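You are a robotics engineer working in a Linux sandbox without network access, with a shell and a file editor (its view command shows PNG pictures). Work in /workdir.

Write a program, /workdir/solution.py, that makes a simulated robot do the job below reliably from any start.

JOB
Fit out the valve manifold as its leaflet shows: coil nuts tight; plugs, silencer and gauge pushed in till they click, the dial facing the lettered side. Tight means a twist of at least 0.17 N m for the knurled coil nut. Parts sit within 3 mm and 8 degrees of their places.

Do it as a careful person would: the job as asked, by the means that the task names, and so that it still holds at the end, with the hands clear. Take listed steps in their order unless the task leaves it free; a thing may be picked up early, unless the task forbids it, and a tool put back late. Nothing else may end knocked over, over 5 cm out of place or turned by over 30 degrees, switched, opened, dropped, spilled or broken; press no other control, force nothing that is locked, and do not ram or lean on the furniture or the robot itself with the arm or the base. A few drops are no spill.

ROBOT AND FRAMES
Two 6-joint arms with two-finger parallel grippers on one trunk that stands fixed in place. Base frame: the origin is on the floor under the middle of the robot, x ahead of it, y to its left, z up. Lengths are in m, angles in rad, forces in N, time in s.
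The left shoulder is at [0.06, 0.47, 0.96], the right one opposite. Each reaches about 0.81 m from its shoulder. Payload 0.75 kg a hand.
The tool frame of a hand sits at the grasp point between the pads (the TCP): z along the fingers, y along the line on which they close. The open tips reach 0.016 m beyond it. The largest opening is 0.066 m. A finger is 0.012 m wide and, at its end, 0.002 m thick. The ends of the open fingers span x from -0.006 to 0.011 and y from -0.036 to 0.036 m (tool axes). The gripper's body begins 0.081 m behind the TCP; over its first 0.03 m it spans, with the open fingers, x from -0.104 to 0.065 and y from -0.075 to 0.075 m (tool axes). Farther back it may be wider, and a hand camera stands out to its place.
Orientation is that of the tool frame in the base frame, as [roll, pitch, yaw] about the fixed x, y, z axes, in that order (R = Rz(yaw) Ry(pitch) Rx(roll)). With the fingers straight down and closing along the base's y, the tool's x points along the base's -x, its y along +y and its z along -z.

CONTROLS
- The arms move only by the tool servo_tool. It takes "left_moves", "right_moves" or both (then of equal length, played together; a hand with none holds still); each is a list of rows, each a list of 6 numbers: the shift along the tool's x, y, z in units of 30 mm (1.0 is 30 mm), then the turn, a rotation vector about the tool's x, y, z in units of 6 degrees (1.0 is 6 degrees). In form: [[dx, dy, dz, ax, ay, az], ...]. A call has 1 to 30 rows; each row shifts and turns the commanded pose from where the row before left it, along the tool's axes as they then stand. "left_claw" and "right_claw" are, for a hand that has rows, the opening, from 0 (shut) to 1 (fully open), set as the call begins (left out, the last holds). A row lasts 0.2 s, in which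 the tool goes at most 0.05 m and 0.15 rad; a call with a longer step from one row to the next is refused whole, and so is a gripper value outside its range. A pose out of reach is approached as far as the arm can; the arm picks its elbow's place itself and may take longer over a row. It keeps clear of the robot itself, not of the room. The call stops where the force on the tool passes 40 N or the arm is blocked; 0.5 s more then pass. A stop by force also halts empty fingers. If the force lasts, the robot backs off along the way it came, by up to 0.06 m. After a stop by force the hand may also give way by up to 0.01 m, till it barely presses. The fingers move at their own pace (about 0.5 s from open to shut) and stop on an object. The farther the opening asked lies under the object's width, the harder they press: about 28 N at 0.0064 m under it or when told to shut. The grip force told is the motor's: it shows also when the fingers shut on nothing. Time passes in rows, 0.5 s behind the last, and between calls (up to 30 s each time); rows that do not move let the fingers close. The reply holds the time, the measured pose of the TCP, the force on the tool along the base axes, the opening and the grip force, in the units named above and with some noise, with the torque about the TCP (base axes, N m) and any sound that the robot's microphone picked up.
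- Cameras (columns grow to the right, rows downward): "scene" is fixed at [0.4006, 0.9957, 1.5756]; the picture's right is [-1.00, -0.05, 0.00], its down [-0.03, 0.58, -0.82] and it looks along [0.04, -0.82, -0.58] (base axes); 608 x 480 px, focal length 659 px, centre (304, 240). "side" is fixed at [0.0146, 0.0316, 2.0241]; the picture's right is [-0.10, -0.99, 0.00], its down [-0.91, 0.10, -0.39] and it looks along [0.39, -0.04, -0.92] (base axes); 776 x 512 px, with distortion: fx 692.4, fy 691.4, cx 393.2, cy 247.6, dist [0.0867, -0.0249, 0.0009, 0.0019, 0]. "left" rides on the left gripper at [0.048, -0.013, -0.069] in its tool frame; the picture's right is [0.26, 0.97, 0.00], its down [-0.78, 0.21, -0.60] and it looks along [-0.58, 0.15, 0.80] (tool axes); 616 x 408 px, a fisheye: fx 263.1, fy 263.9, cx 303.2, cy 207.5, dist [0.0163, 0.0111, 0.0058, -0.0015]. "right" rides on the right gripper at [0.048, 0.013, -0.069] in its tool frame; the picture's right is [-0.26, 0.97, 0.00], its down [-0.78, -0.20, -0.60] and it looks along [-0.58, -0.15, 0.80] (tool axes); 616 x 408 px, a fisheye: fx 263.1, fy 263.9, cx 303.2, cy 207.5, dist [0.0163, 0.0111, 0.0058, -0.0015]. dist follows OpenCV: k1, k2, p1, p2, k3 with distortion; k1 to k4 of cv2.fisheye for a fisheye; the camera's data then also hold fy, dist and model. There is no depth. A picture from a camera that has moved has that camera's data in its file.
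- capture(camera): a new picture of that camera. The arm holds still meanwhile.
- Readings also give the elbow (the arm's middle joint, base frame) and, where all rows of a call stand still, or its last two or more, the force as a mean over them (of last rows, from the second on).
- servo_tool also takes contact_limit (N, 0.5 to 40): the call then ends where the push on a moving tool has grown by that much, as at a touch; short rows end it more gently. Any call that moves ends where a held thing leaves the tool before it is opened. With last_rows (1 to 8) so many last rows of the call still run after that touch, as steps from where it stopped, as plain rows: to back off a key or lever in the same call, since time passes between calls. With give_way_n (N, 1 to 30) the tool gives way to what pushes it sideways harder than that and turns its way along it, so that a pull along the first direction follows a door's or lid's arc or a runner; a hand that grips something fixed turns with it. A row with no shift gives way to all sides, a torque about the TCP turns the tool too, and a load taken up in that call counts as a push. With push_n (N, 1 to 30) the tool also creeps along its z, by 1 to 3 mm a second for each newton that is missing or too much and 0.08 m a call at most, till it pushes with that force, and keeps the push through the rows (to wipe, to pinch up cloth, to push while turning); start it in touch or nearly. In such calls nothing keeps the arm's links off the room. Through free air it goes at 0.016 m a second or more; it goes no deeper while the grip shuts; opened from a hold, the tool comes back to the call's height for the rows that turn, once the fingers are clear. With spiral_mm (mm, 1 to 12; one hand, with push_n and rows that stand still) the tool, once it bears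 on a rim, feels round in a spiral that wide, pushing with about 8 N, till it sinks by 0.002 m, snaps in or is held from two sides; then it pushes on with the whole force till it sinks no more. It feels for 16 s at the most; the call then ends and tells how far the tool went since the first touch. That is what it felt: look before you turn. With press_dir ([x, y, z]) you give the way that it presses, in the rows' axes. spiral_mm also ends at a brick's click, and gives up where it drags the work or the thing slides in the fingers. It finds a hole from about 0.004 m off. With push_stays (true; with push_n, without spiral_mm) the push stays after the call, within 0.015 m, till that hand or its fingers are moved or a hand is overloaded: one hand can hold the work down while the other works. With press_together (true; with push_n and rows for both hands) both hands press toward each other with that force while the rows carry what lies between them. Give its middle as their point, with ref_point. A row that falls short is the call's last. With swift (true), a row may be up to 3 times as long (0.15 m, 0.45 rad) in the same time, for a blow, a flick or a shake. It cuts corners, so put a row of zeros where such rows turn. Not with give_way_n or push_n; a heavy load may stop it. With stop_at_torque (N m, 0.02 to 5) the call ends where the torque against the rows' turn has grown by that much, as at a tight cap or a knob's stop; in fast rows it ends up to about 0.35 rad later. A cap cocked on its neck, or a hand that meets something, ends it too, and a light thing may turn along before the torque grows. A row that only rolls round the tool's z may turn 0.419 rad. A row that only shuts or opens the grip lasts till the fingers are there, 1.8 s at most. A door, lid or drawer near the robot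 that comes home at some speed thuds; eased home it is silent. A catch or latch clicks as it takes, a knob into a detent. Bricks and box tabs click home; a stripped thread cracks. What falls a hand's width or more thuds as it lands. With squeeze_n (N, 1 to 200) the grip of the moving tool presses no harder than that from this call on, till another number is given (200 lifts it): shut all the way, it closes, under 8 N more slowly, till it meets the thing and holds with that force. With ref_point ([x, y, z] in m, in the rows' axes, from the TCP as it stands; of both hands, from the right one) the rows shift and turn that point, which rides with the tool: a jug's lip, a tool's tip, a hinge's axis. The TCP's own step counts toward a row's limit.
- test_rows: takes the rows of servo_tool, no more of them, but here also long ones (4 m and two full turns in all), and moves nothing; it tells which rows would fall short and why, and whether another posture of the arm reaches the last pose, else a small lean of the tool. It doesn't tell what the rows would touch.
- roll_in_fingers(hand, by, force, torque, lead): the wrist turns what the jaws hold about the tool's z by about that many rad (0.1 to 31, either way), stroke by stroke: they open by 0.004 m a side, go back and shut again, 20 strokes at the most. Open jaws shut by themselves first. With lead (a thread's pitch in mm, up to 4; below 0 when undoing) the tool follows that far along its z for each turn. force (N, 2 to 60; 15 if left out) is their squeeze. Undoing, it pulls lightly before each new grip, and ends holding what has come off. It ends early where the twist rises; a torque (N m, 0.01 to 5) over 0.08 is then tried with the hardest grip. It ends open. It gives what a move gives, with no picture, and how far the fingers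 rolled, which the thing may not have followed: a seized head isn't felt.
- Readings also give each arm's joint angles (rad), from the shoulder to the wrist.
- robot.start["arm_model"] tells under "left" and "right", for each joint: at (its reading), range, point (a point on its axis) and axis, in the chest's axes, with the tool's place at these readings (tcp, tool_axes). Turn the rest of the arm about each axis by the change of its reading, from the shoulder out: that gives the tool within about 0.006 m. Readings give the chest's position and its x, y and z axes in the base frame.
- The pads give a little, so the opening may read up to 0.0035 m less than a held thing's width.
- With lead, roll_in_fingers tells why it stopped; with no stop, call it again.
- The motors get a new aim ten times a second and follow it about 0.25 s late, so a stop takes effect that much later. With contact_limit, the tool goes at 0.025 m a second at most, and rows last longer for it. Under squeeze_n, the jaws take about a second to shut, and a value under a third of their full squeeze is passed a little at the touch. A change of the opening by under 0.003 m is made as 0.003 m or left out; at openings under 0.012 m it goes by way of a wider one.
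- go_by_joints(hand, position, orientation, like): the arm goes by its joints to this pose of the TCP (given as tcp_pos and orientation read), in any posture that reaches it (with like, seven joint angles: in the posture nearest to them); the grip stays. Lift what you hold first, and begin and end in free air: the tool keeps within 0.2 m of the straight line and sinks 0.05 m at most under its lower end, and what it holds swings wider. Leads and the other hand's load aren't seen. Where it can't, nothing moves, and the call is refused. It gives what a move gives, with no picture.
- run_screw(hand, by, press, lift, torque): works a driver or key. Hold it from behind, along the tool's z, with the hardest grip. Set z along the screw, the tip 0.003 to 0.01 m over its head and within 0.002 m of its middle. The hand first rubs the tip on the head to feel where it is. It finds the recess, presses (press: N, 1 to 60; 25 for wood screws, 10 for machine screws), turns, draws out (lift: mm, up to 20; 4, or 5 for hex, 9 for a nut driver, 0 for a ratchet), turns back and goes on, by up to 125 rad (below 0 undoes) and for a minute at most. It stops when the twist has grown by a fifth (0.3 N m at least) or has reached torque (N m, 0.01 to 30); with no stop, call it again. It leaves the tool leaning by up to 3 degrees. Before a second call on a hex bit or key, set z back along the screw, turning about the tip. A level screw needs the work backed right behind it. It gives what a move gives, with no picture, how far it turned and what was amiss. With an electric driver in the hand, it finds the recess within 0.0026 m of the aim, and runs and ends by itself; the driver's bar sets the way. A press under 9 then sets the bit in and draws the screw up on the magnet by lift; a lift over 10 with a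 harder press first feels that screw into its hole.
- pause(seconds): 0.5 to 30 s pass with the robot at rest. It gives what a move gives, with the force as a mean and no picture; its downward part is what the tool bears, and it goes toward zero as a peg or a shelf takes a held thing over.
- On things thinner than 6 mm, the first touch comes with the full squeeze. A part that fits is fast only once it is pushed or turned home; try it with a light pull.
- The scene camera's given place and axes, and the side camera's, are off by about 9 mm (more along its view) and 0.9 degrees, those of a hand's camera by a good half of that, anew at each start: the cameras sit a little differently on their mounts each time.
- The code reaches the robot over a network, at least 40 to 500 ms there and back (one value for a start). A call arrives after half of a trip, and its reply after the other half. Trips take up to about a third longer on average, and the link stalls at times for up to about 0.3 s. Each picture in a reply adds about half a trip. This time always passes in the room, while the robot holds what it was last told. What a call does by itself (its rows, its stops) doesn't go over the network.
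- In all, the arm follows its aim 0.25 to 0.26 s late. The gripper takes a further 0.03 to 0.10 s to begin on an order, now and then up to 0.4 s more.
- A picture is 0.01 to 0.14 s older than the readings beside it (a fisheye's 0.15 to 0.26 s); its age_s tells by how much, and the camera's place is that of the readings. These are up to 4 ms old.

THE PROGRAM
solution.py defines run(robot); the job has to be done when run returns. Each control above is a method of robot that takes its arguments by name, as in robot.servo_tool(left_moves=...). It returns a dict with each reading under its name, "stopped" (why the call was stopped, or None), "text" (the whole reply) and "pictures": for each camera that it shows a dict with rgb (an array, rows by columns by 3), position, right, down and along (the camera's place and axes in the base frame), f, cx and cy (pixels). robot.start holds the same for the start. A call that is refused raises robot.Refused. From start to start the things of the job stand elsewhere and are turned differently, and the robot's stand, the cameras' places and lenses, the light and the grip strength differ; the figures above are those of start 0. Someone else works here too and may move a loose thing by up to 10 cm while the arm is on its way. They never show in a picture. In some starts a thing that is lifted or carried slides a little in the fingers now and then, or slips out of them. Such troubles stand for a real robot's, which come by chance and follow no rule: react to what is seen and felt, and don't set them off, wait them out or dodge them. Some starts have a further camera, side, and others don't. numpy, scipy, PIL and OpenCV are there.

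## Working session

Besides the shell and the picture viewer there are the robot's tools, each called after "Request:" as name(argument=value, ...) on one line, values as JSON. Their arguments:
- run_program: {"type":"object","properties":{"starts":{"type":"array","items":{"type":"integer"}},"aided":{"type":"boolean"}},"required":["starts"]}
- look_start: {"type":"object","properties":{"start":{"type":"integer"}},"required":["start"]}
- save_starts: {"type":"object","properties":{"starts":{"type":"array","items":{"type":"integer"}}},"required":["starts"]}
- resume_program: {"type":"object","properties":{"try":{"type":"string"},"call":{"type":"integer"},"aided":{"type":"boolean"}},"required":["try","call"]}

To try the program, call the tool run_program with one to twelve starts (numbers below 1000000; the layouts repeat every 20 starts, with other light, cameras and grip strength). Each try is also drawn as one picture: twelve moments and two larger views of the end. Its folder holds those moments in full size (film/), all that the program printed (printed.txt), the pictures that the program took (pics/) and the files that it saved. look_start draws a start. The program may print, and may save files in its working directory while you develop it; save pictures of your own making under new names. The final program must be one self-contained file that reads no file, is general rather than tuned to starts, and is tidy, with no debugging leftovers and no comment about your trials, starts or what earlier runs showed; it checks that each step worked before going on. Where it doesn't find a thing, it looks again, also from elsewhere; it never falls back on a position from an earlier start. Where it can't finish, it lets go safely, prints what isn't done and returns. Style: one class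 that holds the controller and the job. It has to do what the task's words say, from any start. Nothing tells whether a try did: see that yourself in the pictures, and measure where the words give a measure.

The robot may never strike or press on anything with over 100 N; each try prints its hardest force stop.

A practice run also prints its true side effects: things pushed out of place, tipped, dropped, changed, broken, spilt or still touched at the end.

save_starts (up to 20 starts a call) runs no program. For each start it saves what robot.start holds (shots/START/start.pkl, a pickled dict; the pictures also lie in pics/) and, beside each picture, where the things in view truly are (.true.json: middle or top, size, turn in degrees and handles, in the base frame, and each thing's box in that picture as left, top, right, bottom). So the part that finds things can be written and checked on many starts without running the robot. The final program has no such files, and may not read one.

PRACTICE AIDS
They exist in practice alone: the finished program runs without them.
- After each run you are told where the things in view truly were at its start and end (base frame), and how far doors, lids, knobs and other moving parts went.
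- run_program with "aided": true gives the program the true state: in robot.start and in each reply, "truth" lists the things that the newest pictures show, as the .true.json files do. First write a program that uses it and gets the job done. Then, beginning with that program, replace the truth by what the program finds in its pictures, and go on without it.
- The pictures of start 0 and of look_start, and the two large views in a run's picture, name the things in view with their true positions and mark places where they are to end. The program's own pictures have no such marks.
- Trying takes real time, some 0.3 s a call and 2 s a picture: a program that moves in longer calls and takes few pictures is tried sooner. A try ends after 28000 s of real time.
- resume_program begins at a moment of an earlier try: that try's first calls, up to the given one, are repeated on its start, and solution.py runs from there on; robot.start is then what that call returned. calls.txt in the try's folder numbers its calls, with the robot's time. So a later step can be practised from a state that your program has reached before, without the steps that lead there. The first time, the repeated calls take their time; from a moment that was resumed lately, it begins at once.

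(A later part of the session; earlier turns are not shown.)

```bash
cd /workdir/dev; cat job2.py; cat xt.py; cat xp.py
```

```text
    # ------------------------------------------------------------ finding the parts

    def missing(self, kind):
        """How many parts of this kind are neither fitted nor known to lie somewhere."""
        return kind.count - sum(thing.kind is kind for thing in self.fitted + self.loose)

    def surface(self, point):
        """The height of what a part would lie on there."""
        x, y, _ = np.abs(apply(inverse(self.manifold()), point)) / MM
        if x < 48 and y < 88:
            return self.state[14] + BLOCK_TOP * MM
        on_holder = self.holder_spots and np.all((point > np.min(self.holder_spots, 0) - HOLDER_RIM)[:2]
                                                 & (point < np.max(self.holder_spots, 0) + HOLDER_RIM)[:2])
        return self.state[14] + (PLUG.waits if on_holder else 0)

    def spots(self, view, kind, covers, fallen):
        """Where parts of this kind may be, by colour and size: the points on which they would rest."""
        eye, spots = view.pose[:3, 3], []
        middle = kind.radius if fallen else max(kind.height - kind.radius, kind.height / 2)
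        for sight in likely_sights(view, kind, self.state[14] + middle + PLUG.waits):
            for level in self.state[14] + np.array([BLOCK_TOP * MM, PLUG.waits, 0] if fallen else [kind.waits]):
                point = eye + sight * (level + middle - eye[2]) / sight[2]
                if self.surface(point) > level - 5 * MM:
                    break
            in_sight = not hidden(covers, np.zeros(3), apply(inverse(view.pose), [point]), 1.0 * MM)[0]
            if in_sight and np.all(np.abs(point - self.home[:3, 3])[:2] < WORK_AREA):
                spots.append(point - middle * UP)
        return spots

    def note_part(self, view, covers, kind, fit):
        """Keep a fit that is good and isn't of a known part. Returns whether it was kept."""
        self.note('spot', kind.name, fit.pose[:3, 3] * 1000, tilt(fit.pose) / DEG, fit.support, getattr(fit, 'like', 0), fit.count)
        new = all(np.linalg.norm((fit.pose - part.pose)[:3, 3]) > 12 * MM for part in self.loose)
        if fit.support > 0.7 and new and self.missing(kind) > 0:
            self.loose.append(Record(kind=kind, pose=right_way_up(view, kind, fit.pose, covers), seat=None,
                                     disturbed=self.taken[kind.name] > 0))
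            return True
        return False

    def spot_standing(self, arm, view, kind):
        """Note the parts of this kind that a picture shows standing as the kit has them."""
        for spot in self.spots(view, kind, self.covers(arm, view), fallen=False)[:6]:
            if self.missing(kind) > 0:
                guesses = [upright(spot, yaw) for yaw in YAWS[:1 if kind.round else None]]
                covers = self.covers(arm, view)
                fit = fit_part(view, kind.shape, guesses, (15, 15, 2), (1, 1, 15), covers)
                if self.note_part(view, covers, kind, fit) and kind.tube and not self.taken[kind.name]:
                    self.holder_spots.append(fit.pose[:3, 3])

    def spot_fallen(self, arm, kind, spot):
        """Look closely at a spot for a part of this kind, in any of the ways that it can lie."""
        obstacles = self.solids() + moved(self.body, self.manifold())
        tools = [frame(spot + (60 * MM + kind.height) * UP + turn([0, 0, yaw]) @ [-0.08 * np.tan(lean), 0, 0],
                       hand_axes(yaw, lean)) for yaw in YAWS[::2] for lean in np.array([0, 20, 35]) * DEG]
        cost, tool = min(((self.ease(arm, tool, OPEN, obstacles), tool) for tool in tools), key=lambda pair: pair[0])
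        if np.isfinite(cost):
            self.travel(arm, tool, OPEN)
            view = self.look(arm)
            covers = self.covers(arm, view)
            nearby = [other for other in self.spots(view, kind, covers, fallen=True)
                      if np.linalg.norm(other - spot) < 45 * MM]
            for foot in nearby[:2]:
                guesses = [resting(kind, rest, foot, yaw) for rest in kind.rests
                           for yaw in YAWS[:1 if kind.round and abs(rest[2, 2]) > 0.9 else None]]
                fit = fit_part(view, kind.whole, guesses, (15, 15, 5), (6, 6, 15), covers, radius=20)
                self.note_fit(kind.name, view, kind.whole, inverse(view.pose) @ fit.pose, covers, fit)
                if self.note_part(view, covers, kind, fit):
                    return

    def find_part(self, arm, kind):
        """The nearest loose part of this kind. While some are missing, the hand looks over the mat."""
        side, examined = np.sign(arm.points[0, 1]), []
        places = [self.home[:3, 3] + (x, side * y, 0) for x, y in ((0, 0.22), (-0.1, 0.28), (0.08, 0.2), (0, 0.08))]
        places.insert(1, self.state[12:15].copy())
        if self.lost_at is not None:
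            places.insert(0, np.r_[self.lost_at[:2], self.state[14]])
        lookouts = [pose for poses in zip(*[self.viewpoints(arm, place) for place in places]) for pose in poses]
        for index, pose in enumerate(lookouts[:14]):
            if self.missing(kind) > 0:
                self.travel(arm, pose, OPEN)
                view = self.look(arm)
                for other in (PLUG, SILENCER, GAUGE) if kind.tube else (COIL, NUT):
                    if other.tube or not self.taken[other.name]:
                        self.spot_standing(arm, view, other)
                if index or self.taken[kind.name]:
                    for spot in self.spots(view, kind, self.covers(arm, view), fallen=True)[:3]:
                        if self.missing(kind) > 0 and sum(np.linalg.norm(spot - s) < 15 * MM for s in examined) < 2:
                            examined.append(spot)
                            self.spot_fallen(arm, kind, spot)
        self.lost_at = None
        parts = [part for part in self.loose if part.kind is kind]
        if not parts:
            raise Trouble("no %s is to be seen" % kind.name)
        return min(parts, key=lambda part: np.linalg.norm(part.pose[:2, 3] - self.state[12:14]))

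    def sight_part(self, arm, part):
        """Look at a loose part from close by. Returns whether it is still there."""
        view, kind = self.look(arm), part.kind
        covers = self.covers(arm, view, part)
        standing = abs(part.pose[2, 2]) > np.cos(4 * DEG)
        shape = kind.shape if standing else kind.whole
        fit = fit_part(view, shape, [part.pose], (6, 6, 3), (0.7, 0.7, 6) if standing else (3, 3, 6), covers, radius=24)
        self.note_fit(kind.name, view, shape, inverse(view.pose) @ fit.pose, covers, fit)
        if fit.support > 0.55:
            pose = untwisted(fit.pose, part.pose) if kind.round else fit.pose
            part.pose = right_way_up(view, kind, pose, covers)
            if part.pose is not pose:
                raise Trouble("the %s lies the other way up" % kind.name)
        return fit.support > 0.55

    def sight_held(self, arm, view):
        """Find how the part sits in the fingers. It may have slid along them, or turned between them."""
        kind, held = arm.held.kind, arm.held
        from_tool = Record(**{**vars(view), "pose": inverse(arm.mount)})
        guesses = [frame((0, 0, depth * MM)) @ held.pose for depth in (0, 5)]
        fit = fit_part(from_tool, kind.whole, guesses, (3, 0.4, 3), (0.5, 4, 0.5), view.covers, radius=16)
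        self.note_fit('held ' + kind.name, view, kind.whole, arm.mount @ fit.pose, view.covers, fit)
        self.note('   held change', step_of(inverse(held.pose) @ fit.pose) / np.repeat([MM, DEG], 3))
        if fit.support > 0.5:
            held.pose = fit.pose

    def sight_seat(self, arm, seat):
        """The pose of the part in a seat, relative to the seat; None if it shows none from any side."""
        kind = seat.kind
        for pose in [None] + list(self.viewpoints(arm, self.state[12:15].copy()))[::-1][:2]:
            if pose is not None:
                self.travel(arm, pose, OPEN)
            view = self.look(arm)
            seen = self.see_manifold(arm, view)
            place = (self.manifold() if seen is None else seen) @ seat.pose
            covers = self.covers(arm, view)
            guesses = [raised(place, share * kind.meets) @ upright((0, 0, 0), yaw) for share in (0, 0.3, 0.8)
                       for yaw in YAWS[:1 if kind.round else None:2]]
            fit = fit_part(view, kind.shape, guesses, (0.5, 0.5, 5), (1.5, 1.5, 12), covers)
            if fit.support < 0.55 and kind.round:
                guesses = [raised(place, kind.meets) @ frame(axes=turn(turn([0, 0, yaw]) @ [lean * DEG, 0, 0]))
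                           for yaw in YAWS[::3] for lean in (12, 25)]
                fit = fit_part(view, kind.shape, guesses, (2, 2, 4), (8, 8, 1), covers)
            self.note_fit('seated ' + kind.name, view, kind.shape, inverse(view.pose) @ fit.pose, covers, fit)
            self.note('SEATED', seat.name, step_of(inverse(place) @ fit.pose) / np.repeat([MM, DEG], 3))
            if fit.support > 0.55 and np.linalg.norm((fit.pose - place)[:2, 3]) < 4 * MM:
                return inverse(place) @ fit.pose
        return None

    # ------------------------------------------------------------ taking and carrying a part

    def ease(self, arm, tool, opening, obstacles):
        """What it costs to have the hand there: infinite if it can't get there or touches something."""
        joints = self.joints_for(arm, tool, margin=0.12)
        if joints is None or self.joints_for(arm, raised(tool, self.state[14] + CLEAR - tool[2, 3]), 0.03) is None:
            return np.inf
        hand = moved(hand_shape(opening), tool)
        gap = min(clearance(hand, obstacles, 8 * MM), lowest(hand[-2:], np.eye(4)) - self.state[14])
        strain = abs(joints[5]) + 2 * abs(joints[3]) + 25 * max(0.85 - joints[2], 0)
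        return strain + 15 * (np.pi - tilt(tool)) + (8 * MM - gap) / MM if gap > 1.5 * MM else np.inf

    def grasps(self, part):
        """The ways to take a part as it lies: its pose, the tool's pose on it, the width, and a rank."""
        kind, standing = part.kind, tilt(part.pose) < 30 * DEG
        floor = lowest(kind.shape, part.pose)
        poses = [part.pose]
        if kind.round and abs(part.pose[2, 2]) > 0.7:
            poses = [part.pose @ upright((0, 0, 0), yaw) for yaw in YAWS]
        elif kind.round:
            level = np.arctan2(part.pose[2, 1], part.pose[2, 0])
            poses = [part.pose @ upright((0, 0, 0), level + yaw) for yaw in (0, np.pi)]
        for pose in poses:
            for rank, (yaw, offset, width) in enumerate(kind.grips):
                for lean in np.arange(-180, 180, 10) * DEG:
                    tool = pose @ frame((offset, 0, kind.waist), hand_axes(yaw, lean)) @ frame((0, 0, 5 * MM - TIP))
                    if tilt(tool) > 135 * DEG and abs(tool[2, 1]) < 0.4:
                        corner = apply(tool, np.array([[-6, 0, 16.6], [11, 0, 16.6]]) * MM)[:, 2].min()
                        tool = raised(tool, max(floor + (3 if standing else 1) * MM - corner, 0))
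                        yield Record(pose=pose, grasp=inverse(pose) @ tool, width=width, rank=rank)

    def plan_move(self, arm, part, places, spare, most_lean=52 * DEG):
        """The best way to take the part, with so much spare room between the fingers, and to set it at one of
        the places (pose, cost); None if there is none."""
        obstacles, best, known = self.solids(part) + moved(self.body, self.manifold()), None, {}

        def ease(tool, opening):
            key = np.rint(1e4 * tool).astype(int).tobytes()
            if key not in known:
                known[key] = self.ease(arm, tool, opening, obstacles)
            return known[key]

        for way in sorted(self.grasps(part), key=lambda way: -tilt(way.pose @ way.grasp)):
            least = way.rank + 15 * (np.pi - tilt(way.pose @ way.grasp))
            ends = [(cost + 15 * (np.pi - tilt(place @ way.grasp)), cost, place) for place, cost in places
                    if np.pi - tilt(place @ way.grasp) < most_lean]
            if not ends or best is not None and least + min(end[0] for end in ends) >= best.cost - 0.5:
                continue
            start = way.rank + ease(way.pose @ way.grasp, way.width + spare)
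            for least, cost, place in sorted(ends, key=lambda end: end[0]):
                if start + least < (np.inf if best is None else best.cost - 0.5):
                    cost += start + ease(place @ way.grasp, way.width + 8 * MM)
                    if cost < (np.inf if best is None else best.cost):
                        best = Record(cost=cost, end=place, opening=way.width + spare, **vars(way))
        return best

    def take(self, arm, part, plan):
        """Close the fingers on the part, looking at it twice on the way down."""
        kind, part.pose = part.kind, plan.pose
        tool = part.pose @ plan.grasp
        above = -lowest(kind.shape, frame(axes=DOWN) @ part.pose) - tool[2, 3] + TIP + 8 * MM
        self.travel(arm, raised(tool, above + 10 * MM), plan.opening)
        there = self.sight_part(arm, part)
        if there:
            tool = part.pose @ plan.grasp
            self.go(arm, raised(tool, above), raised(tool, 1.5 * MM), stride=0.005, rest=1)
            there = self.sight_part(arm, part)
            tool = part.pose @ plan.grasp
            for _ in range(2):
                self.note('   pick miss', step_of(inverse(tool) @ self.pose(arm)) / np.repeat([MM, DEG], 3))
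                if there and np.abs((self.pose(arm) - tool)[:3, 3]).max() > 3 * MM:
                    self.go(arm, tool, stride=0.002, rest=1)
            if there and np.abs((self.pose(arm) - tool)[:3, 3]).max() > 6 * MM:
                raise Trouble("the fingers didn't get round the %s" % kind.name)
        self.loose = [other for other in self.loose if other is not part]
        self.taken[kind.name] += 1
        if there:
            self.grip(arm, 0, rows=4)
        if not there or abs(arm.opening + 1 * MM - plan.width) > 4 * MM:
            self.lost_at = part.pose[:3, 3]
            raise Trouble("the %s isn't where it was" % kind.name)
        pose = inverse(self.pose(arm)) @ part.pose
        pose[1, 3] = inverse(plan.grasp)[1, 3]
        arm.held = Record(kind=kind, pose=pose, width=plan.width, engaged=part.seat is not None,
                          clicked=part.seat is not None and part.seat.clicked)

    def rise(self, arm, height=45 * MM):
        self.go(arm, *[self.above(arm, self.pose(arm), level) for level in (15 * MM, height)], stride=0.012)

    def held_from(self, arm, place):
        """How far the held part's foot is from a place."""
        return (self.pose(arm) @ arm.held.pose - place)[:3, 3]

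    def hold_at(self, arm, place, height, free=False):
        """Bring the held part to a height over a place; the soft arm presses it against whatever it meets.
        Returns the height that it gets to."""
        if arm.held.kind.round:
            place = untwisted(place, self.pose(arm) @ arm.held.pose)
< truncated lines 244-264 >
...             for part in self.loose] + [0.07]))
        for rest in kind.rests:
            for yaw in YAWS[::2]:
                pose = resting(kind, rest, spot, yaw)
                lying = abs(pose[2, 2]) < 0.7
                turned = np.arctan2(-pose[1, 2], -pose[0, 2]) - bearing(arm, spot) if lying else yaw
                for spin in YAWS[::6] if kind.round and lying else (0,):
                    places.append((pose @ upright((0, 0, 0), spin), 60 * tilt(pose) + 10 * abs(wrap(turned))))
        return places

    def put_down(self, arm, place):
        """Carry the held part to a place on the mat and leave it there."""
        self.travel(arm, raised(place, 25 * MM) @ inverse(arm.held.pose))
        self.sight_held(arm, self.look(arm))
        self.hold_at(arm, place, -3 * MM)
        place = frame(self.held_from(arm, place) * [1, 1, 0]) @ place
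        self.loose.append(Record(kind=arm.held.kind, pose=place, seat=None, disturbed=True))
        self.release(arm)

    def let_go(self, arm):
        """After a mishap: set down what the hand carries, open it and lift it clear."""
        if arm.held is None or arm.held.engaged:
            return self.release(arm)
        self.rise(arm)
        obstacles = self.solids() + moved(self.body, self.manifold())
        options = [(self.ease(arm, pose @ inverse(arm.held.pose), arm.opening, obstacles) + cost, pose)
                   for pose, cost in self.free_places(arm, arm.held.kind)]
        self.put_down(arm, min(options, key=lambda option: option[0])[1])

    def recover(self):
        """Empty and lift the hands that a mishap has left among the things."""
        for arm in self.arms if self.shaken else ():
            if arm.held is not None or self.pose(arm)[2, 3] < self.state[14] + CLEAR - 10 * MM:
                self.let_go(arm)
        self.shaken = False

    def persist(self, name, step, *arguments, tries=3):
        """Take a step, and take it again where it goes wrong or reports that it isn't finished."""
        for _ in range(tries):
            try:
                self.recover()
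                if step(*arguments) is not False:
                    return
            except (Trouble, self.robot.Refused) as trouble:
                print("%s: %s" % (name, trouble))
                self.shaken = True
        raise Trouble("%s doesn't succeed" % name)

    # ------------------------------------------------------------ fitting a part

    def line_up(self, arm, turned):
        """Hold the part just over where it first meets the manifold. Returns its place in the room."""
        kind, over = arm.held.kind, 12 * MM
        above = max(kind.meets + 20 * MM, (STEM_TOP + 8) * MM + kind.meets * bool(kind.tube) - turned[2, 3])
        self.travel(arm, raised(self.manifold() @ turned, above) @ inverse(arm.held.pose))
        for _ in range(6):
            view = self.look(arm)
            self.sight_held(arm, view)
            seen = self.see_manifold(arm, view)
            if seen is None:
                self.sight_manifold(arm)
            else:
                place = upright(apply(seen, turned[:3, 3]), heading(seen @ turned))
                self.note('   line', self.held_from(arm, place) / MM)
            if seen is None or np.linalg.norm(self.held_from(arm, place)[:2]) > 20 * MM:
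                self.travel(arm, raised(self.manifold() @ turned, above) @ inverse(arm.held.pose))
                continue
            if self.hold_at(arm, place, kind.meets + over, free=True) > kind.meets + over + 7 * MM:
                raise Trouble("something is in the %s's way" % kind.name)
            if over < 12 * MM and np.linalg.norm(self.held_from(arm, place)[:2]) < 1.5 * MM:
                return place
            over = max(over - 4 * MM, 4 * MM)
        if seen is None or np.linalg.norm(self.held_from(arm, place)[:2]) > 3 * MM:
            raise Trouble("the %s doesn't line up with its seat" % kind.name)
        return place

    def press(self, arm, force, **options):
        """Press the held part straight down, and take the pressure off again."""
        moves, up = arm.name + "_moves", self.pose(arm)[2, :3]
        self.order("servo_tool", push_n=force, press_dir=(-up).tolist(), **{moves: [[0.0] * 6] * 10}, **options)
        for _ in range(3):
            if arm.force[2] > 7:
                lift = min(arm.force[2] - 3, 35) * MM  # the arm gives about a millimetre for each newton
                self.order("servo_tool", **{moves: [np.r_[up * lift / (90 * MM), 0, 0, 0].tolist()] * 3})

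    def roll(self, arm, angle, pace=0.4, **options):
        """Turn the last joint alone, to this reading. Returns whether a twist ended the turn."""
        count = int(abs(arm.aim[5] - angle) / pace) + 1
        rows = [[0, 0, 0, 0, 0, (arm.aim[5] - angle) / count / (6 * DEG)]] * count
        arm.aim = np.r_[arm.aim[:5], angle]
        return "torque" in (self.order("servo_tool", **{arm.name + "_moves": rows}, **options)["stopped"] or "")

    def slip_on(self, arm, place):
        """Let a coil down over its stem and between the two ribs. Returns whether it got there."""
        if not arm.held.engaged and self.hold_at(arm, place, 22 * MM) > 29 * MM:
            self.press(arm, 8, spiral_mm=4)
        arm.held.engaged = self.held_from(arm, place)[2] < 29 * MM
        return arm.held.engaged and any(self.hold_at(arm, place @ upright((0, 0, 0), swing * DEG), -6 * MM) < 2.2 * MM
                                        for swing in (0, 4, -4))

    def screw_on(self, arm, place):
        """Start a nut on its thread and turn it, stroke by stroke. Returns whether it ended tight."""
        if self.hold_at(arm, place, 2 * MM) > NUT.meets + 5 * MM:
            raise Trouble("something is in the coil nut's way")
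        if arm.joints[5] < 1 - STROKE:
            self.roll(arm, 1.5 - STROKE)
        stopped = self.roll(arm, max(arm.joints[5] - np.pi, -STROKE), stop_at_torque=0.15)
        arm.held.engaged = self.holds_fast(arm, place)
        if not arm.held.engaged:
            return False
        self.relax(arm)
        width, arm.held = arm.held.width, None
        middle = place[:3, 3] + (NUT.waist + TIP - 2.5 * MM) * UP
        for _ in range(16):
            self.grip(arm, width + 14 * MM)
            self.roll(arm, STROKE)
            for _ in range(3):
                if np.any(np.abs(self.pose(arm)[:3, 3] - middle) > np.array([3.5, 3.5, 2.2]) * MM):
                    self.go(arm, untwisted(frame(middle, DOWN), self.pose(arm)), stride=0.004, rest=1)
            self.relax(arm, **{arm.name + "_claw": 0.0})
            if arm.opening < width - 4 * MM:
                raise Trouble("the coil nut isn't on its thread")
            if stopped and self.roll(arm, STROKE - 0.7, pace=0.05, stop_at_torque=TIGHT):
                return True
            stopped = self.roll(arm, -STROKE, stop_at_torque=0.15)
        return False

    def in_port(self, arm, place):
        """Whether the held part's tube end is in its port, to judge by where the hand is."""
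        miss = self.held_from(arm, place)
        return miss[2] < 7.5 * MM and np.linalg.norm(miss[:2]) < 4.5 * MM

    def push_in(self, arm, place, home):
        """Feel a tube end into its port and, if it is held as it should be, push it until it clicks."""
        held, (first, *further) = arm.held, arm.held.kind.pushes
        if not held.engaged:
            self.hold_at(arm, place, held.kind.meets - 4 * MM)
            if np.linalg.norm(self.held_from(arm, place)[:2]) > 2.5 * MM:
                return False
            self.press(arm, first if home else 5, spiral_mm=3.5)
            held.engaged = held.clicked or self.in_port(arm, place)
        if held.clicked or not (home and held.engaged):
            return home and held.engaged
        for force in further:
            if not held.clicked and self.held_from(arm, place)[2] > -4 * MM:
                self.press(arm, force)
                self.note('   felt', self.held_from(arm, place) / MM)
        held.engaged = held.clicked or self.holds_fast(arm, place)
        return held.engaged

    def fit(self, arm, seat):
        """One attempt to get a part into its seat. Returns whether it was felt to go home."""
        kind = seat.kind
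        part = next((part for part in self.loose if part.seat is seat), None) or self.find_part(arm, kind)
        places = [(self.manifold() @ seat.pose @ upright((0, 0, 0), yaw), 0 if kind.round or not yaw else 50)
                  for yaw in YAWS[:None if kind.round or kind.tube and not part.seat else 1]]
        for spare in (14 * MM, 6 * MM):
            plan = self.plan_move(arm, part, places, spare, (8 if kind is NUT else 52) * DEG)
            if plan and kind is COIL and part.disturbed and (plan.grasp @ inverse(arm.mount))[0, 3] > -35 * MM:
                plan = None  # the camera has to see by the label that the coil is the right way up
            direct = plan is not None
            plan = plan or part.seat is None and self.plan_move(arm, part, self.free_places(arm, kind), spare)
            if plan:
                break
        else:
            self.loose = [other for other in self.loose if other is not part]
            self.lost_at = part.pose[:3, 3]
            raise Trouble("the %s lies where the hand can't take it" % kind.name)
        self.note('plan', direct, plan.cost, step_of(plan.grasp), plan.pose[:3, 3])
        turned = inverse(self.manifold()) @ plan.end
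        home = tilt(plan.grasp) > 150 * DEG and (kind.round or abs(heading(turned)) < DEG)
        self.take(arm, part, plan)
        if not direct:
            self.rise(arm)
            self.put_down(arm, plan.end)
            return False
        for _ in range(4):
            if arm.held.engaged:
                place = self.manifold() @ turned
                place[:2, 3] += self.held_from(arm, place)[:2]
                if not kind.round:
                    self.hold_at(arm, place, self.held_from(arm, place)[2] + 1 * MM)
            else:
                self.rise(arm)
                seat.approached = True
                place = self.line_up(arm, turned)
            held = arm.held
            done = (self.push_in(arm, place, home) if kind.tube else
                    self.screw_on(arm, place) if kind is NUT else self.slip_on(arm, place))
            if held.engaged:
                seat.clicked = held.clicked
                self.release(arm)
                return done
        raise Trouble("the %s doesn't go on" % kind.name)

    def check(self, arm, seat, done):
        """Look at a seat: its part is fitted, or is to be taken hold of again, or isn't there."""
        self.loose = [part for part in self.loose if part.seat is not seat]
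        found = self.sight_seat(arm, seat)
        if found is None:
            seat.approached = seat.clicked = False
            self.lost_at = apply(self.manifold(), seat.pose[:3, 3]) if self.lost_at is None else self.lost_at
        elif done and found[2, 3] < 2.3 * MM and (seat.kind.round or abs(heading(found)) < 6 * DEG):
            self.fitted.append(seat)
        else:
            self.loose.append(Record(kind=seat.kind, pose=self.manifold() @ seat.pose @ found, seat=seat, disturbed=False))

    def fill(self, arm, seat, station):
        """One round of work on a seat. Returns whether its part is fitted."""
        if np.linalg.norm((station - self.manifold())[:2, 3]) > 25 * MM:
            self.bring(arm, station)
        unchecked = seat.approached and not any(part.seat is seat for part in self.loose)
        done = not unchecked and self.fit(arm, seat)
        if seat.approached:
            self.check(arm, seat, done)
        return any(seat is other for other in self.fitted)

    # ------------------------------------------------------------ the job

    def find_work(self):
        """A first sight of the manifold: by the fixed cameras, or else by the hands'."""
        for name in ("scene", "side"):
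            if name in self.robot.start["pictures"]:
                view = make_view(self.robot.start["pictures"][name])
                fit = find_manifold(view, view.pose, self.body)
                if fit is not None:
                    pose = view.pose @ fit.pose
                    self.state[12:] = np.r_[pose[:3, 3], heading(pose)]
                    return
        raise Trouble("the manifold is not to be seen")

    def bring(self, arm, station):
        """Slide the manifold to where this arm can work on it from above: first along the mat's edge if it
        lies farther back."""
        corner = upright((station[0, 3], *self.state[13:15]), 0)
        self.slide_manifold(*[corner] * bool(self.state[12] > station[0, 3] + 40 * MM), station)
        self.park(next(other for other in self.arms if other is not arm))
        self.checkpoint('LR'[arm.name == 'right'])

    def fit_out(self):
        self.persist("finding the manifold", self.find_work)
        for arm in self.arms:
            self.persist("surveying", self.survey, arm)
        self.home = self.manifold()
        self.checkpoint('a')
        self.fit_all()

    def fit_all(self):
        for seat in self.seats[len(self.fitted):]:
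            arm, station = (self.arms[1], (0.425, -0.065)) if seat.kind.tube else (self.arms[0], (0.405, 0.11))
            self.persist("fitting the " + seat.name, self.fill, arm, seat, upright(station + (self.state[14],), 0), tries=12)
            self.checkpoint(seat.name.replace(' ', ''))

    def put_back(self):
        if self.home is not None and not self.lies_at(self.home, 30 * MM):
            self.slide_manifold(self.home, pushing=True)

    def stand_clear(self):
        for arm in self.arms:
            self.park(arm)

    def work(self, first=None):
        """Do the job, put the manifold back, and say what is left undone."""
        for step in (first or self.fit_out, lambda: self.persist("putting the manifold back", self.put_back),
                     lambda: self.persist("clearing the hands", self.stand_clear)):
            try:
                step()
            except Trouble as trouble:
                print("Given up: %s" % trouble)
        for seat in self.seats[len(self.fitted):]:
            print("Not done: %s" % seat.name)


def run(robot):
    ManifoldFitter(robot).work()


def run(robot):
    self = ManifoldFitter(robot)
    self.find_work()
    for arm in self.arms:
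        self.survey(arm)
    self.home = self.manifold()
    self.checkpoint = lambda name: None
    V = [(10, 3.5, 8, 0, (-30, 69, 60)), (9, 8, 8, 0, (-30, 69, 60)), (10, 3.5, 8, 0, (0, 102, 36)), (9, 7, 8, 6, (0, 102, 36))]
    k = int(robot.start['pictures']['scene']['rgb'].sum()) % 4
    for self.variant in V[k:] + V[:k]:
        try:
            self.bring(self.arms[1], upright((0.425, -0.065, self.state[14]), 0))
            print('VARIANT', self.variant)
            self.put_back()
        except Trouble as t:
            print('TROUBLE', t); self.shaken = True; self.recover()
        print('END')
```

```bash
cd /workdir/dev; sed -n 238,268p job2.py; cat ctl.py
```

```text
    def hold_at(self, arm, place, height, free=False):
        """Bring the held part to a height over a place; the soft arm presses it against whatever it meets.
        Returns the height that it gets to."""
        if arm.held.kind.round:
            place = untwisted(place, self.pose(arm) @ arm.held.pose)
        self.move(arm, raised(place, height) @ inverse(arm.held.pose), stride=0.004, rest=1, free=free)
        self.note('   at', self.held_from(arm, place) / MM)
        return self.held_from(arm, place)[2]

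    def holds_fast(self, arm, place):
        """Whether the held part stays under a light pull."""
        height = self.held_from(arm, place)[2]
        return self.hold_at(arm, place, height + 10 * MM) < height + 3.5 * MM

    def release(self, arm):
        """Open the fingers and lift the hand clear."""
        arm.held = None
        self.grip(arm, arm.opening + 16 * MM)
        self.rise(arm)

    def free_places(self, arm, kind):
        """Poses on the mat beside the manifold, each with a cost: the handier for fitting, the lower."""
        side, places = np.sign(arm.points[0, 1]), []
        spots = apply(self.manifold(), [(x, side * y, 0) for y in (0.17, 0.2) for x in (0.01, 0.04)])
        spot = max(spots, key=lambda spot: min([np.linalg.norm((part.pose[:3, 3] - spot)[:2])
                                                for part in self.loose] + [0.07]))
        for rest in kind.rests:
            for yaw in YAWS[::2]:
                pose = resting(kind, rest, spot, yaw)
                lying = abs(pose[2, 2]) < 0.7


class Trouble(Exception):
    """A step did not go as it should."""


class ManifoldFitter:
    """Drives the two arms by what their cameras see, and fits out the manifold."""

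    def __init__(self, robot):
        self.robot = robot
        self.arms = [self.make_arm(name, index) for index, name in enumerate(("left", "right"))]
        self.body = manifold_shape()
        self.seats, self.fitted = leaflet(), []
        self.loose, self.holder_spots, self.taken = [], [], Counter()
        self.shaken = False
        self.home = self.lost_at = None
        # What is estimated: six joint offsets for each arm, then the manifold's x, y, z and yaw.
        self.state = np.zeros(16)
        self.doubt = np.diag(np.r_[np.tile([0.015, 0.015, 0.02, 0.05, 0.05, 0.07], 2), 0.1, 0.1, 0.1, 0.5] ** 2)

    # ------------------------------------------------------------ readings

    def make_arm(self, name, index):
        start = self.robot.start
        model, chest = start["arm_model"][name], frame(start["chest position"], np.array(start["chest axes"]).T)
        arm = Record(
            name=name, offsets=slice(6 * index, 6 * index + 6), zero=np.array(model["at"])[JOINTS],
            limits=np.array(model["range"])[JOINTS].T, points=apply(chest, model["point"])[JOINTS],
            axes=unit(np.array(model["axis"])[JOINTS] @ chest[:3, :3].T),
            tool=chest @ frame(model["tcp"], Rotation.from_matrix(np.array(model["tool_axes"]).T).as_matrix()),
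            straining=False, held=None)
        self.read(arm, start)
        arm.aim = arm.joints
        arm.parked = forward(arm, arm.joints)[0]
        # The tool's pose in the frame of its camera.
        arm.mount = inverse(make_view(start["pictures"][name]).pose) @ arm.parked
        arm.mount_doubt = spread((4, 4, 6), 0.4)
        return arm

    def read(self, arm, reply):
        axes = Rotation.from_euler("xyz", reply[arm.name + "_orientation"]).as_matrix()
        joints = np.array(reply[arm.name + "_joint angles"])[JOINTS]
        exact = solve(arm, frame(reply[arm.name + "_tcp_pos"], axes), joints)
        arm.joints = joints if exact is None else exact
        arm.opening = reply[arm.name + "_gripper_width"]
        arm.force = np.array(reply[arm.name + "_wrist_force"])
        arm.torque = np.array(reply[arm.name + "_wrist_torque"])

    def pose(self, arm):
        """Where the tool truly is, as far as the joint offsets are known."""
        return forward(arm, arm.joints + self.state[arm.offsets])[0]

    def manifold(self):
        return upright(self.state[12:15], self.state[15])

    # ------------------------------------------------------------ motion

    def order(self, control, **arguments):
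        """Make one call, and keep track of where each arm's command now lies."""
        reply = getattr(self.robot, control)(**arguments)
        for arm in self.arms:
            self.read(arm, reply)
            if reply["stopped"] and arm.name + "_moves" in arguments:
                arm.aim = arm.joints
            elif not arm.straining:
                arm.aim = arm.joints + np.clip(arm.aim - arm.joints, *play(arm, arm.joints))
        self.note_call(control, arguments, reply)
        for arm in self.arms:
            if arm.held is not None and "snap" in str(reply.get("heard")):
                arm.held.clicked = True
            if arm.held is not None and reply[arm.name + "_gripper_force"] < 8:  # the grip is slack: see how it ends
                self.read(arm, self.robot.pause(seconds=1.5))
            if arm.held is not None and arm.opening < 6 * MM:
                name, self.lost_at, arm.held = arm.held.kind.name, self.pose(arm)[:3, 3], None
                raise Trouble("the %s slipped out of the fingers" % name)
        return reply

    def joints_for(self, arm, goal, margin=0.06):
        """The joint readings that put the tool at the goal; None if it is out of easy reach."""
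        swing = bearing(arm, goal[:3, 3]) - bearing(arm, arm.tool[:3, 3])
        seed = np.array([arm.zero[0] + arm.axes[0, 2] * swing, 0.6, 1.1, 0, 1.3, 0])
        seed[5] = turn_of(forward(arm, seed)[0][:3, :3].T @ goal[:3, :3])[2]
        joints = solve(arm, goal, seed)
        if joints is None:
            return None
        joints -= self.state[arm.offsets]
        joints[5] = wrap(joints[5])
        inside = np.all((joints > arm.limits[0] + margin) & (joints < arm.limits[1] - margin))
        return joints if inside and min(joints[2] - STRAIGHT_ELBOW, joints[4] - STRAIGHT_WRIST) > margin else None

    def reach(self, arm, goal):
        joints = self.joints_for(arm, goal, margin=0.02)
        if joints is None:
            raise Trouble("a place is out of the %s arm's reach" % arm.name)
        return joints

    def path(self, arm, goals, stride):
        """Joint readings along straight lines through the goals."""
        offsets, path = self.state[arm.offsets], [arm.joints]
        for goal in goals:
            first, last = path[-1], self.reach(arm, goal)
            origin = forward(arm, first + offsets)[0][:3, 3]
            count = int(max(np.linalg.norm(goal[:3, 3] - origin) / stride, np.abs(last - first).max() / 0.12)) + 1
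            for share in np.arange(1, count + 1) / count:
                seed = first + share * (last - first) + offsets
                between = frame(origin + share * (goal[:3, 3] - origin), forward(arm, seed)[0][:3, :3])
                joints = solve(arm, between, seed)
                path.append((seed if joints is None else joints) - offsets)
        return path[1:]

    def drive(self, *plans, rest=0, **options):
        """Lead the commands of one or both arms through lists of joint angles. Returns the last reply."""
        tracks = [(arm, rows_for(arm, aims)) for arm, aims in plans]
        length = max(len(rows) for _, rows in tracks) + rest
        for first in range(0, length, 30):
            for arm, rows in tracks:
                some = (rows + [([0.0] * 6, rows[-1][1])] * length)[first:min(first + 30, length)]
                options[arm.name + "_moves"], arm.aim = [row for row, _ in some], some[-1][1]
            reply = self.order("servo_tool", **options)
            if reply["stopped"]:
                break
        return reply

    def move(self, arm, *goals, stride=0.025, free=False, **options):
        """Go through the goals, with each joint's command led by its play. Returns the last reply.
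        In free air, the joints that have come a long way one way end at that edge of their play."""
        joints, slack, run, aims = arm.joints, arm.aim - arm.joints, np.zeros(6), []
        for following in self.path(arm, goals, stride):
            low, high = play(arm, following)
            change = np.where(np.abs(following - joints) > 1e-3, following - joints, 0)
            slack = np.where(change > 0, high, np.where(change < 0, low, np.clip(slack, low, high)))
            joints, run = joints + change, np.where(change * run < 0, change, run + change)
            aims.append(following + slack)
        reply = self.drive((arm, aims), **options)
        if free and not reply["stopped"]:
            arm.aim = np.where(np.abs(run) > 0.01, arm.joints + slack, arm.aim)
        return reply

    def go(self, arm, *goals, **options):
        """A move through free air."""
        reply = self.move(arm, *goals, free=True, **options)
        if reply["stopped"]:
            raise Trouble("the %s arm was stopped: %s" % (arm.name, reply["stopped"]))

    def relax(self, arm, **options):
        """Put each joint's command in the middle of its play, so that the hand presses on nothing."""
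        self.drive((arm, [arm.joints + play(arm, arm.joints).mean(0)]), rest=1, **options)

    def grip(self, arm, opening, rows=2, **options):
        claw = float(np.clip(opening / OPEN, 0, 1))
        options.update({arm.name + "_moves": [[0.0] * 6] * rows, arm.name + "_claw": claw})
        return self.order("servo_tool", **options)

    def above(self, arm, pose, height):
        """The pose, raised; and drawn toward the shoulder, if it would be out of reach."""
        inward = turn([0, 0, bearing(arm, pose[:3, 3])]) @ [-5 * MM, 0, 0]
        poses = [frame(count * inward + height * UP) @ pose for count in range(12)]
        return next((pose for pose in poses if self.joints_for(arm, pose, margin=0.03) is not None), poses[0])

    def travel(self, arm, goal, opening=None):
        """Rise above everything on the mat, cross over and come down to the goal."""
        level, here = self.state[14] + CLEAR, self.pose(arm)
        corners = [self.above(arm, pose, level - pose[2, 3]) for pose in (here, goal) if pose[2, 3] < level]
        claw = {} if opening is None else {arm.name + "_claw": float(min(opening / OPEN, 1))}
        self.go(arm, *corners, goal, rest=1, **claw)

    # ------------------------------------------------------------ seeing

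    def look(self, arm):
        """A picture from the hand, with the camera's true pose and what the hand hides."""
        view = make_view(self.robot.capture(camera=arm.name)["pictures"][arm.name])
        self.place_view(arm, view)
        self.note_view(arm, view)
        return view

    def place_view(self, arm, view):
        view.pose = self.pose(arm) @ inverse(arm.mount)
        view.covers = moved(finger_shape(arm.opening), arm.mount)

    def learn_mount(self, arm, view):
        """Find where the camera sits on the hand, from the outline of the fingers."""
        variants = [frame((0, 0, depth * MM)) @ arm.mount for depth in range(-16, 17, 4)]
        fit = locate(view, finger_shape(arm.opening), arm.mount, arm.mount_doubt, radius=30, variants=variants, tries=3)
        self.note("mount", fit.support, step_of(inverse(arm.mount) @ fit.pose) * 1000)
        if fit.support > 0.6:
            arm.mount, arm.mount_doubt = fit.pose, fit.covariance + spread(0.3, 0.02)
            self.place_view(arm, view)
        return fit.support > 0.6

    def solids(self, without=None):
        """The parts on the mat and on the manifold, and their holder, in the room's frame."""
        placed = [(part.kind, part.pose) for part in self.loose if part is not without]
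        placed += [(seat.kind, self.manifold() @ seat.pose) for seat in self.fitted]
        solids = [solid for kind, pose in placed for solid in moved(kind.shape, pose)]
        if self.holder_spots:
            low, high = np.min(self.holder_spots, 0) - HOLDER_RIM, np.max(self.holder_spots, 0) + HOLDER_RIM
            low[2], high[2] = low[2] - PLUG.waits, low[2] - 3 * MM
            solids.append(box(*np.c_[low, high] / MM, UNSEEN, spacing=10))
        return solids

    def covers(self, arm, view, without=None):
        """Everything that may hide a part from the camera, in the camera's frame."""
        return view.covers + moved(self.solids(without) + moved(self.body, self.manifold()), inverse(view.pose))

    def see_manifold(self, arm, view):
        """The manifold's pose as this picture shows it, or None. It also improves the estimates."""
        covers = view.covers + moved(self.solids(), inverse(view.pose))
        if arm.held is not None:
            covers += moved(arm.held.kind.shape, arm.mount @ arm.held.pose)
        guess = inverse(view.pose) @ self.manifold()
        fit = locate(view, self.body, guess, spread(8, 2), covers, radius=16)
        fit = refine(view, self.body, fit.pose, guess, spread(8, 2), covers, reaches=(3, 2))
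        if fit.support < 0.65:
            found = find_manifold(view, view.pose, self.body, view.covers)
            if found is not None:
                found = refine(view, self.body, found.pose, found.pose, spread(8, 2), covers)
                fit = max(fit, found, key=lambda f: f.support)
        self.note_fit("manifold", view, self.body, fit.pose, covers, fit)
        if fit.support < 0.55 or fit.count < 100:
            return None
        self.absorb(arm, arm.mount, fit)
        self.place_view(arm, view)
        return view.pose @ fit.pose

    def absorb(self, arm, mount, fit):
        """A Kalman step on the joint offsets and the manifold's place, from one sight of it."""
        sight, prior = inverse(mount) @ fit.pose, self.state.copy()

        def miss(state):
            tool = forward(arm, arm.joints + state[arm.offsets])[0]
            return step_of(inverse(upright(state[12:15], state[15])) @ tool @ sight)

        lever = np.stack([step_of(inverse(sight) @ nudge(1e-6 * e) @ sight) for e in np.eye(6)], 1) / 1e-6
        noise = 4 * fit.covariance + lever @ spread(1.0, 0.25) @ lever.T
        loose = np.diag(np.r_[np.zeros(12), 0.05, 0.05, 0, 0.3] ** 2)
        for doubt in (self.doubt, self.doubt + loose):
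            state = prior
            for _ in range(3):
                rates = np.stack([miss(state + 1e-6 * e) - miss(state) for e in np.eye(16)], 1) / 1e-6
                surprise = rates @ (state - prior) - miss(state)
                weight = np.linalg.inv(rates @ doubt @ rates.T + noise)
                gain = doubt @ rates.T @ weight
                state = prior + gain @ surprise
            self.note("absorb", surprise @ weight @ surprise, state[arm.offsets] * 1000, state[12:] * 1000)
            if surprise @ weight @ surprise < 25:
                self.state, self.doubt = state, doubt - gain @ rates @ doubt
                return
```

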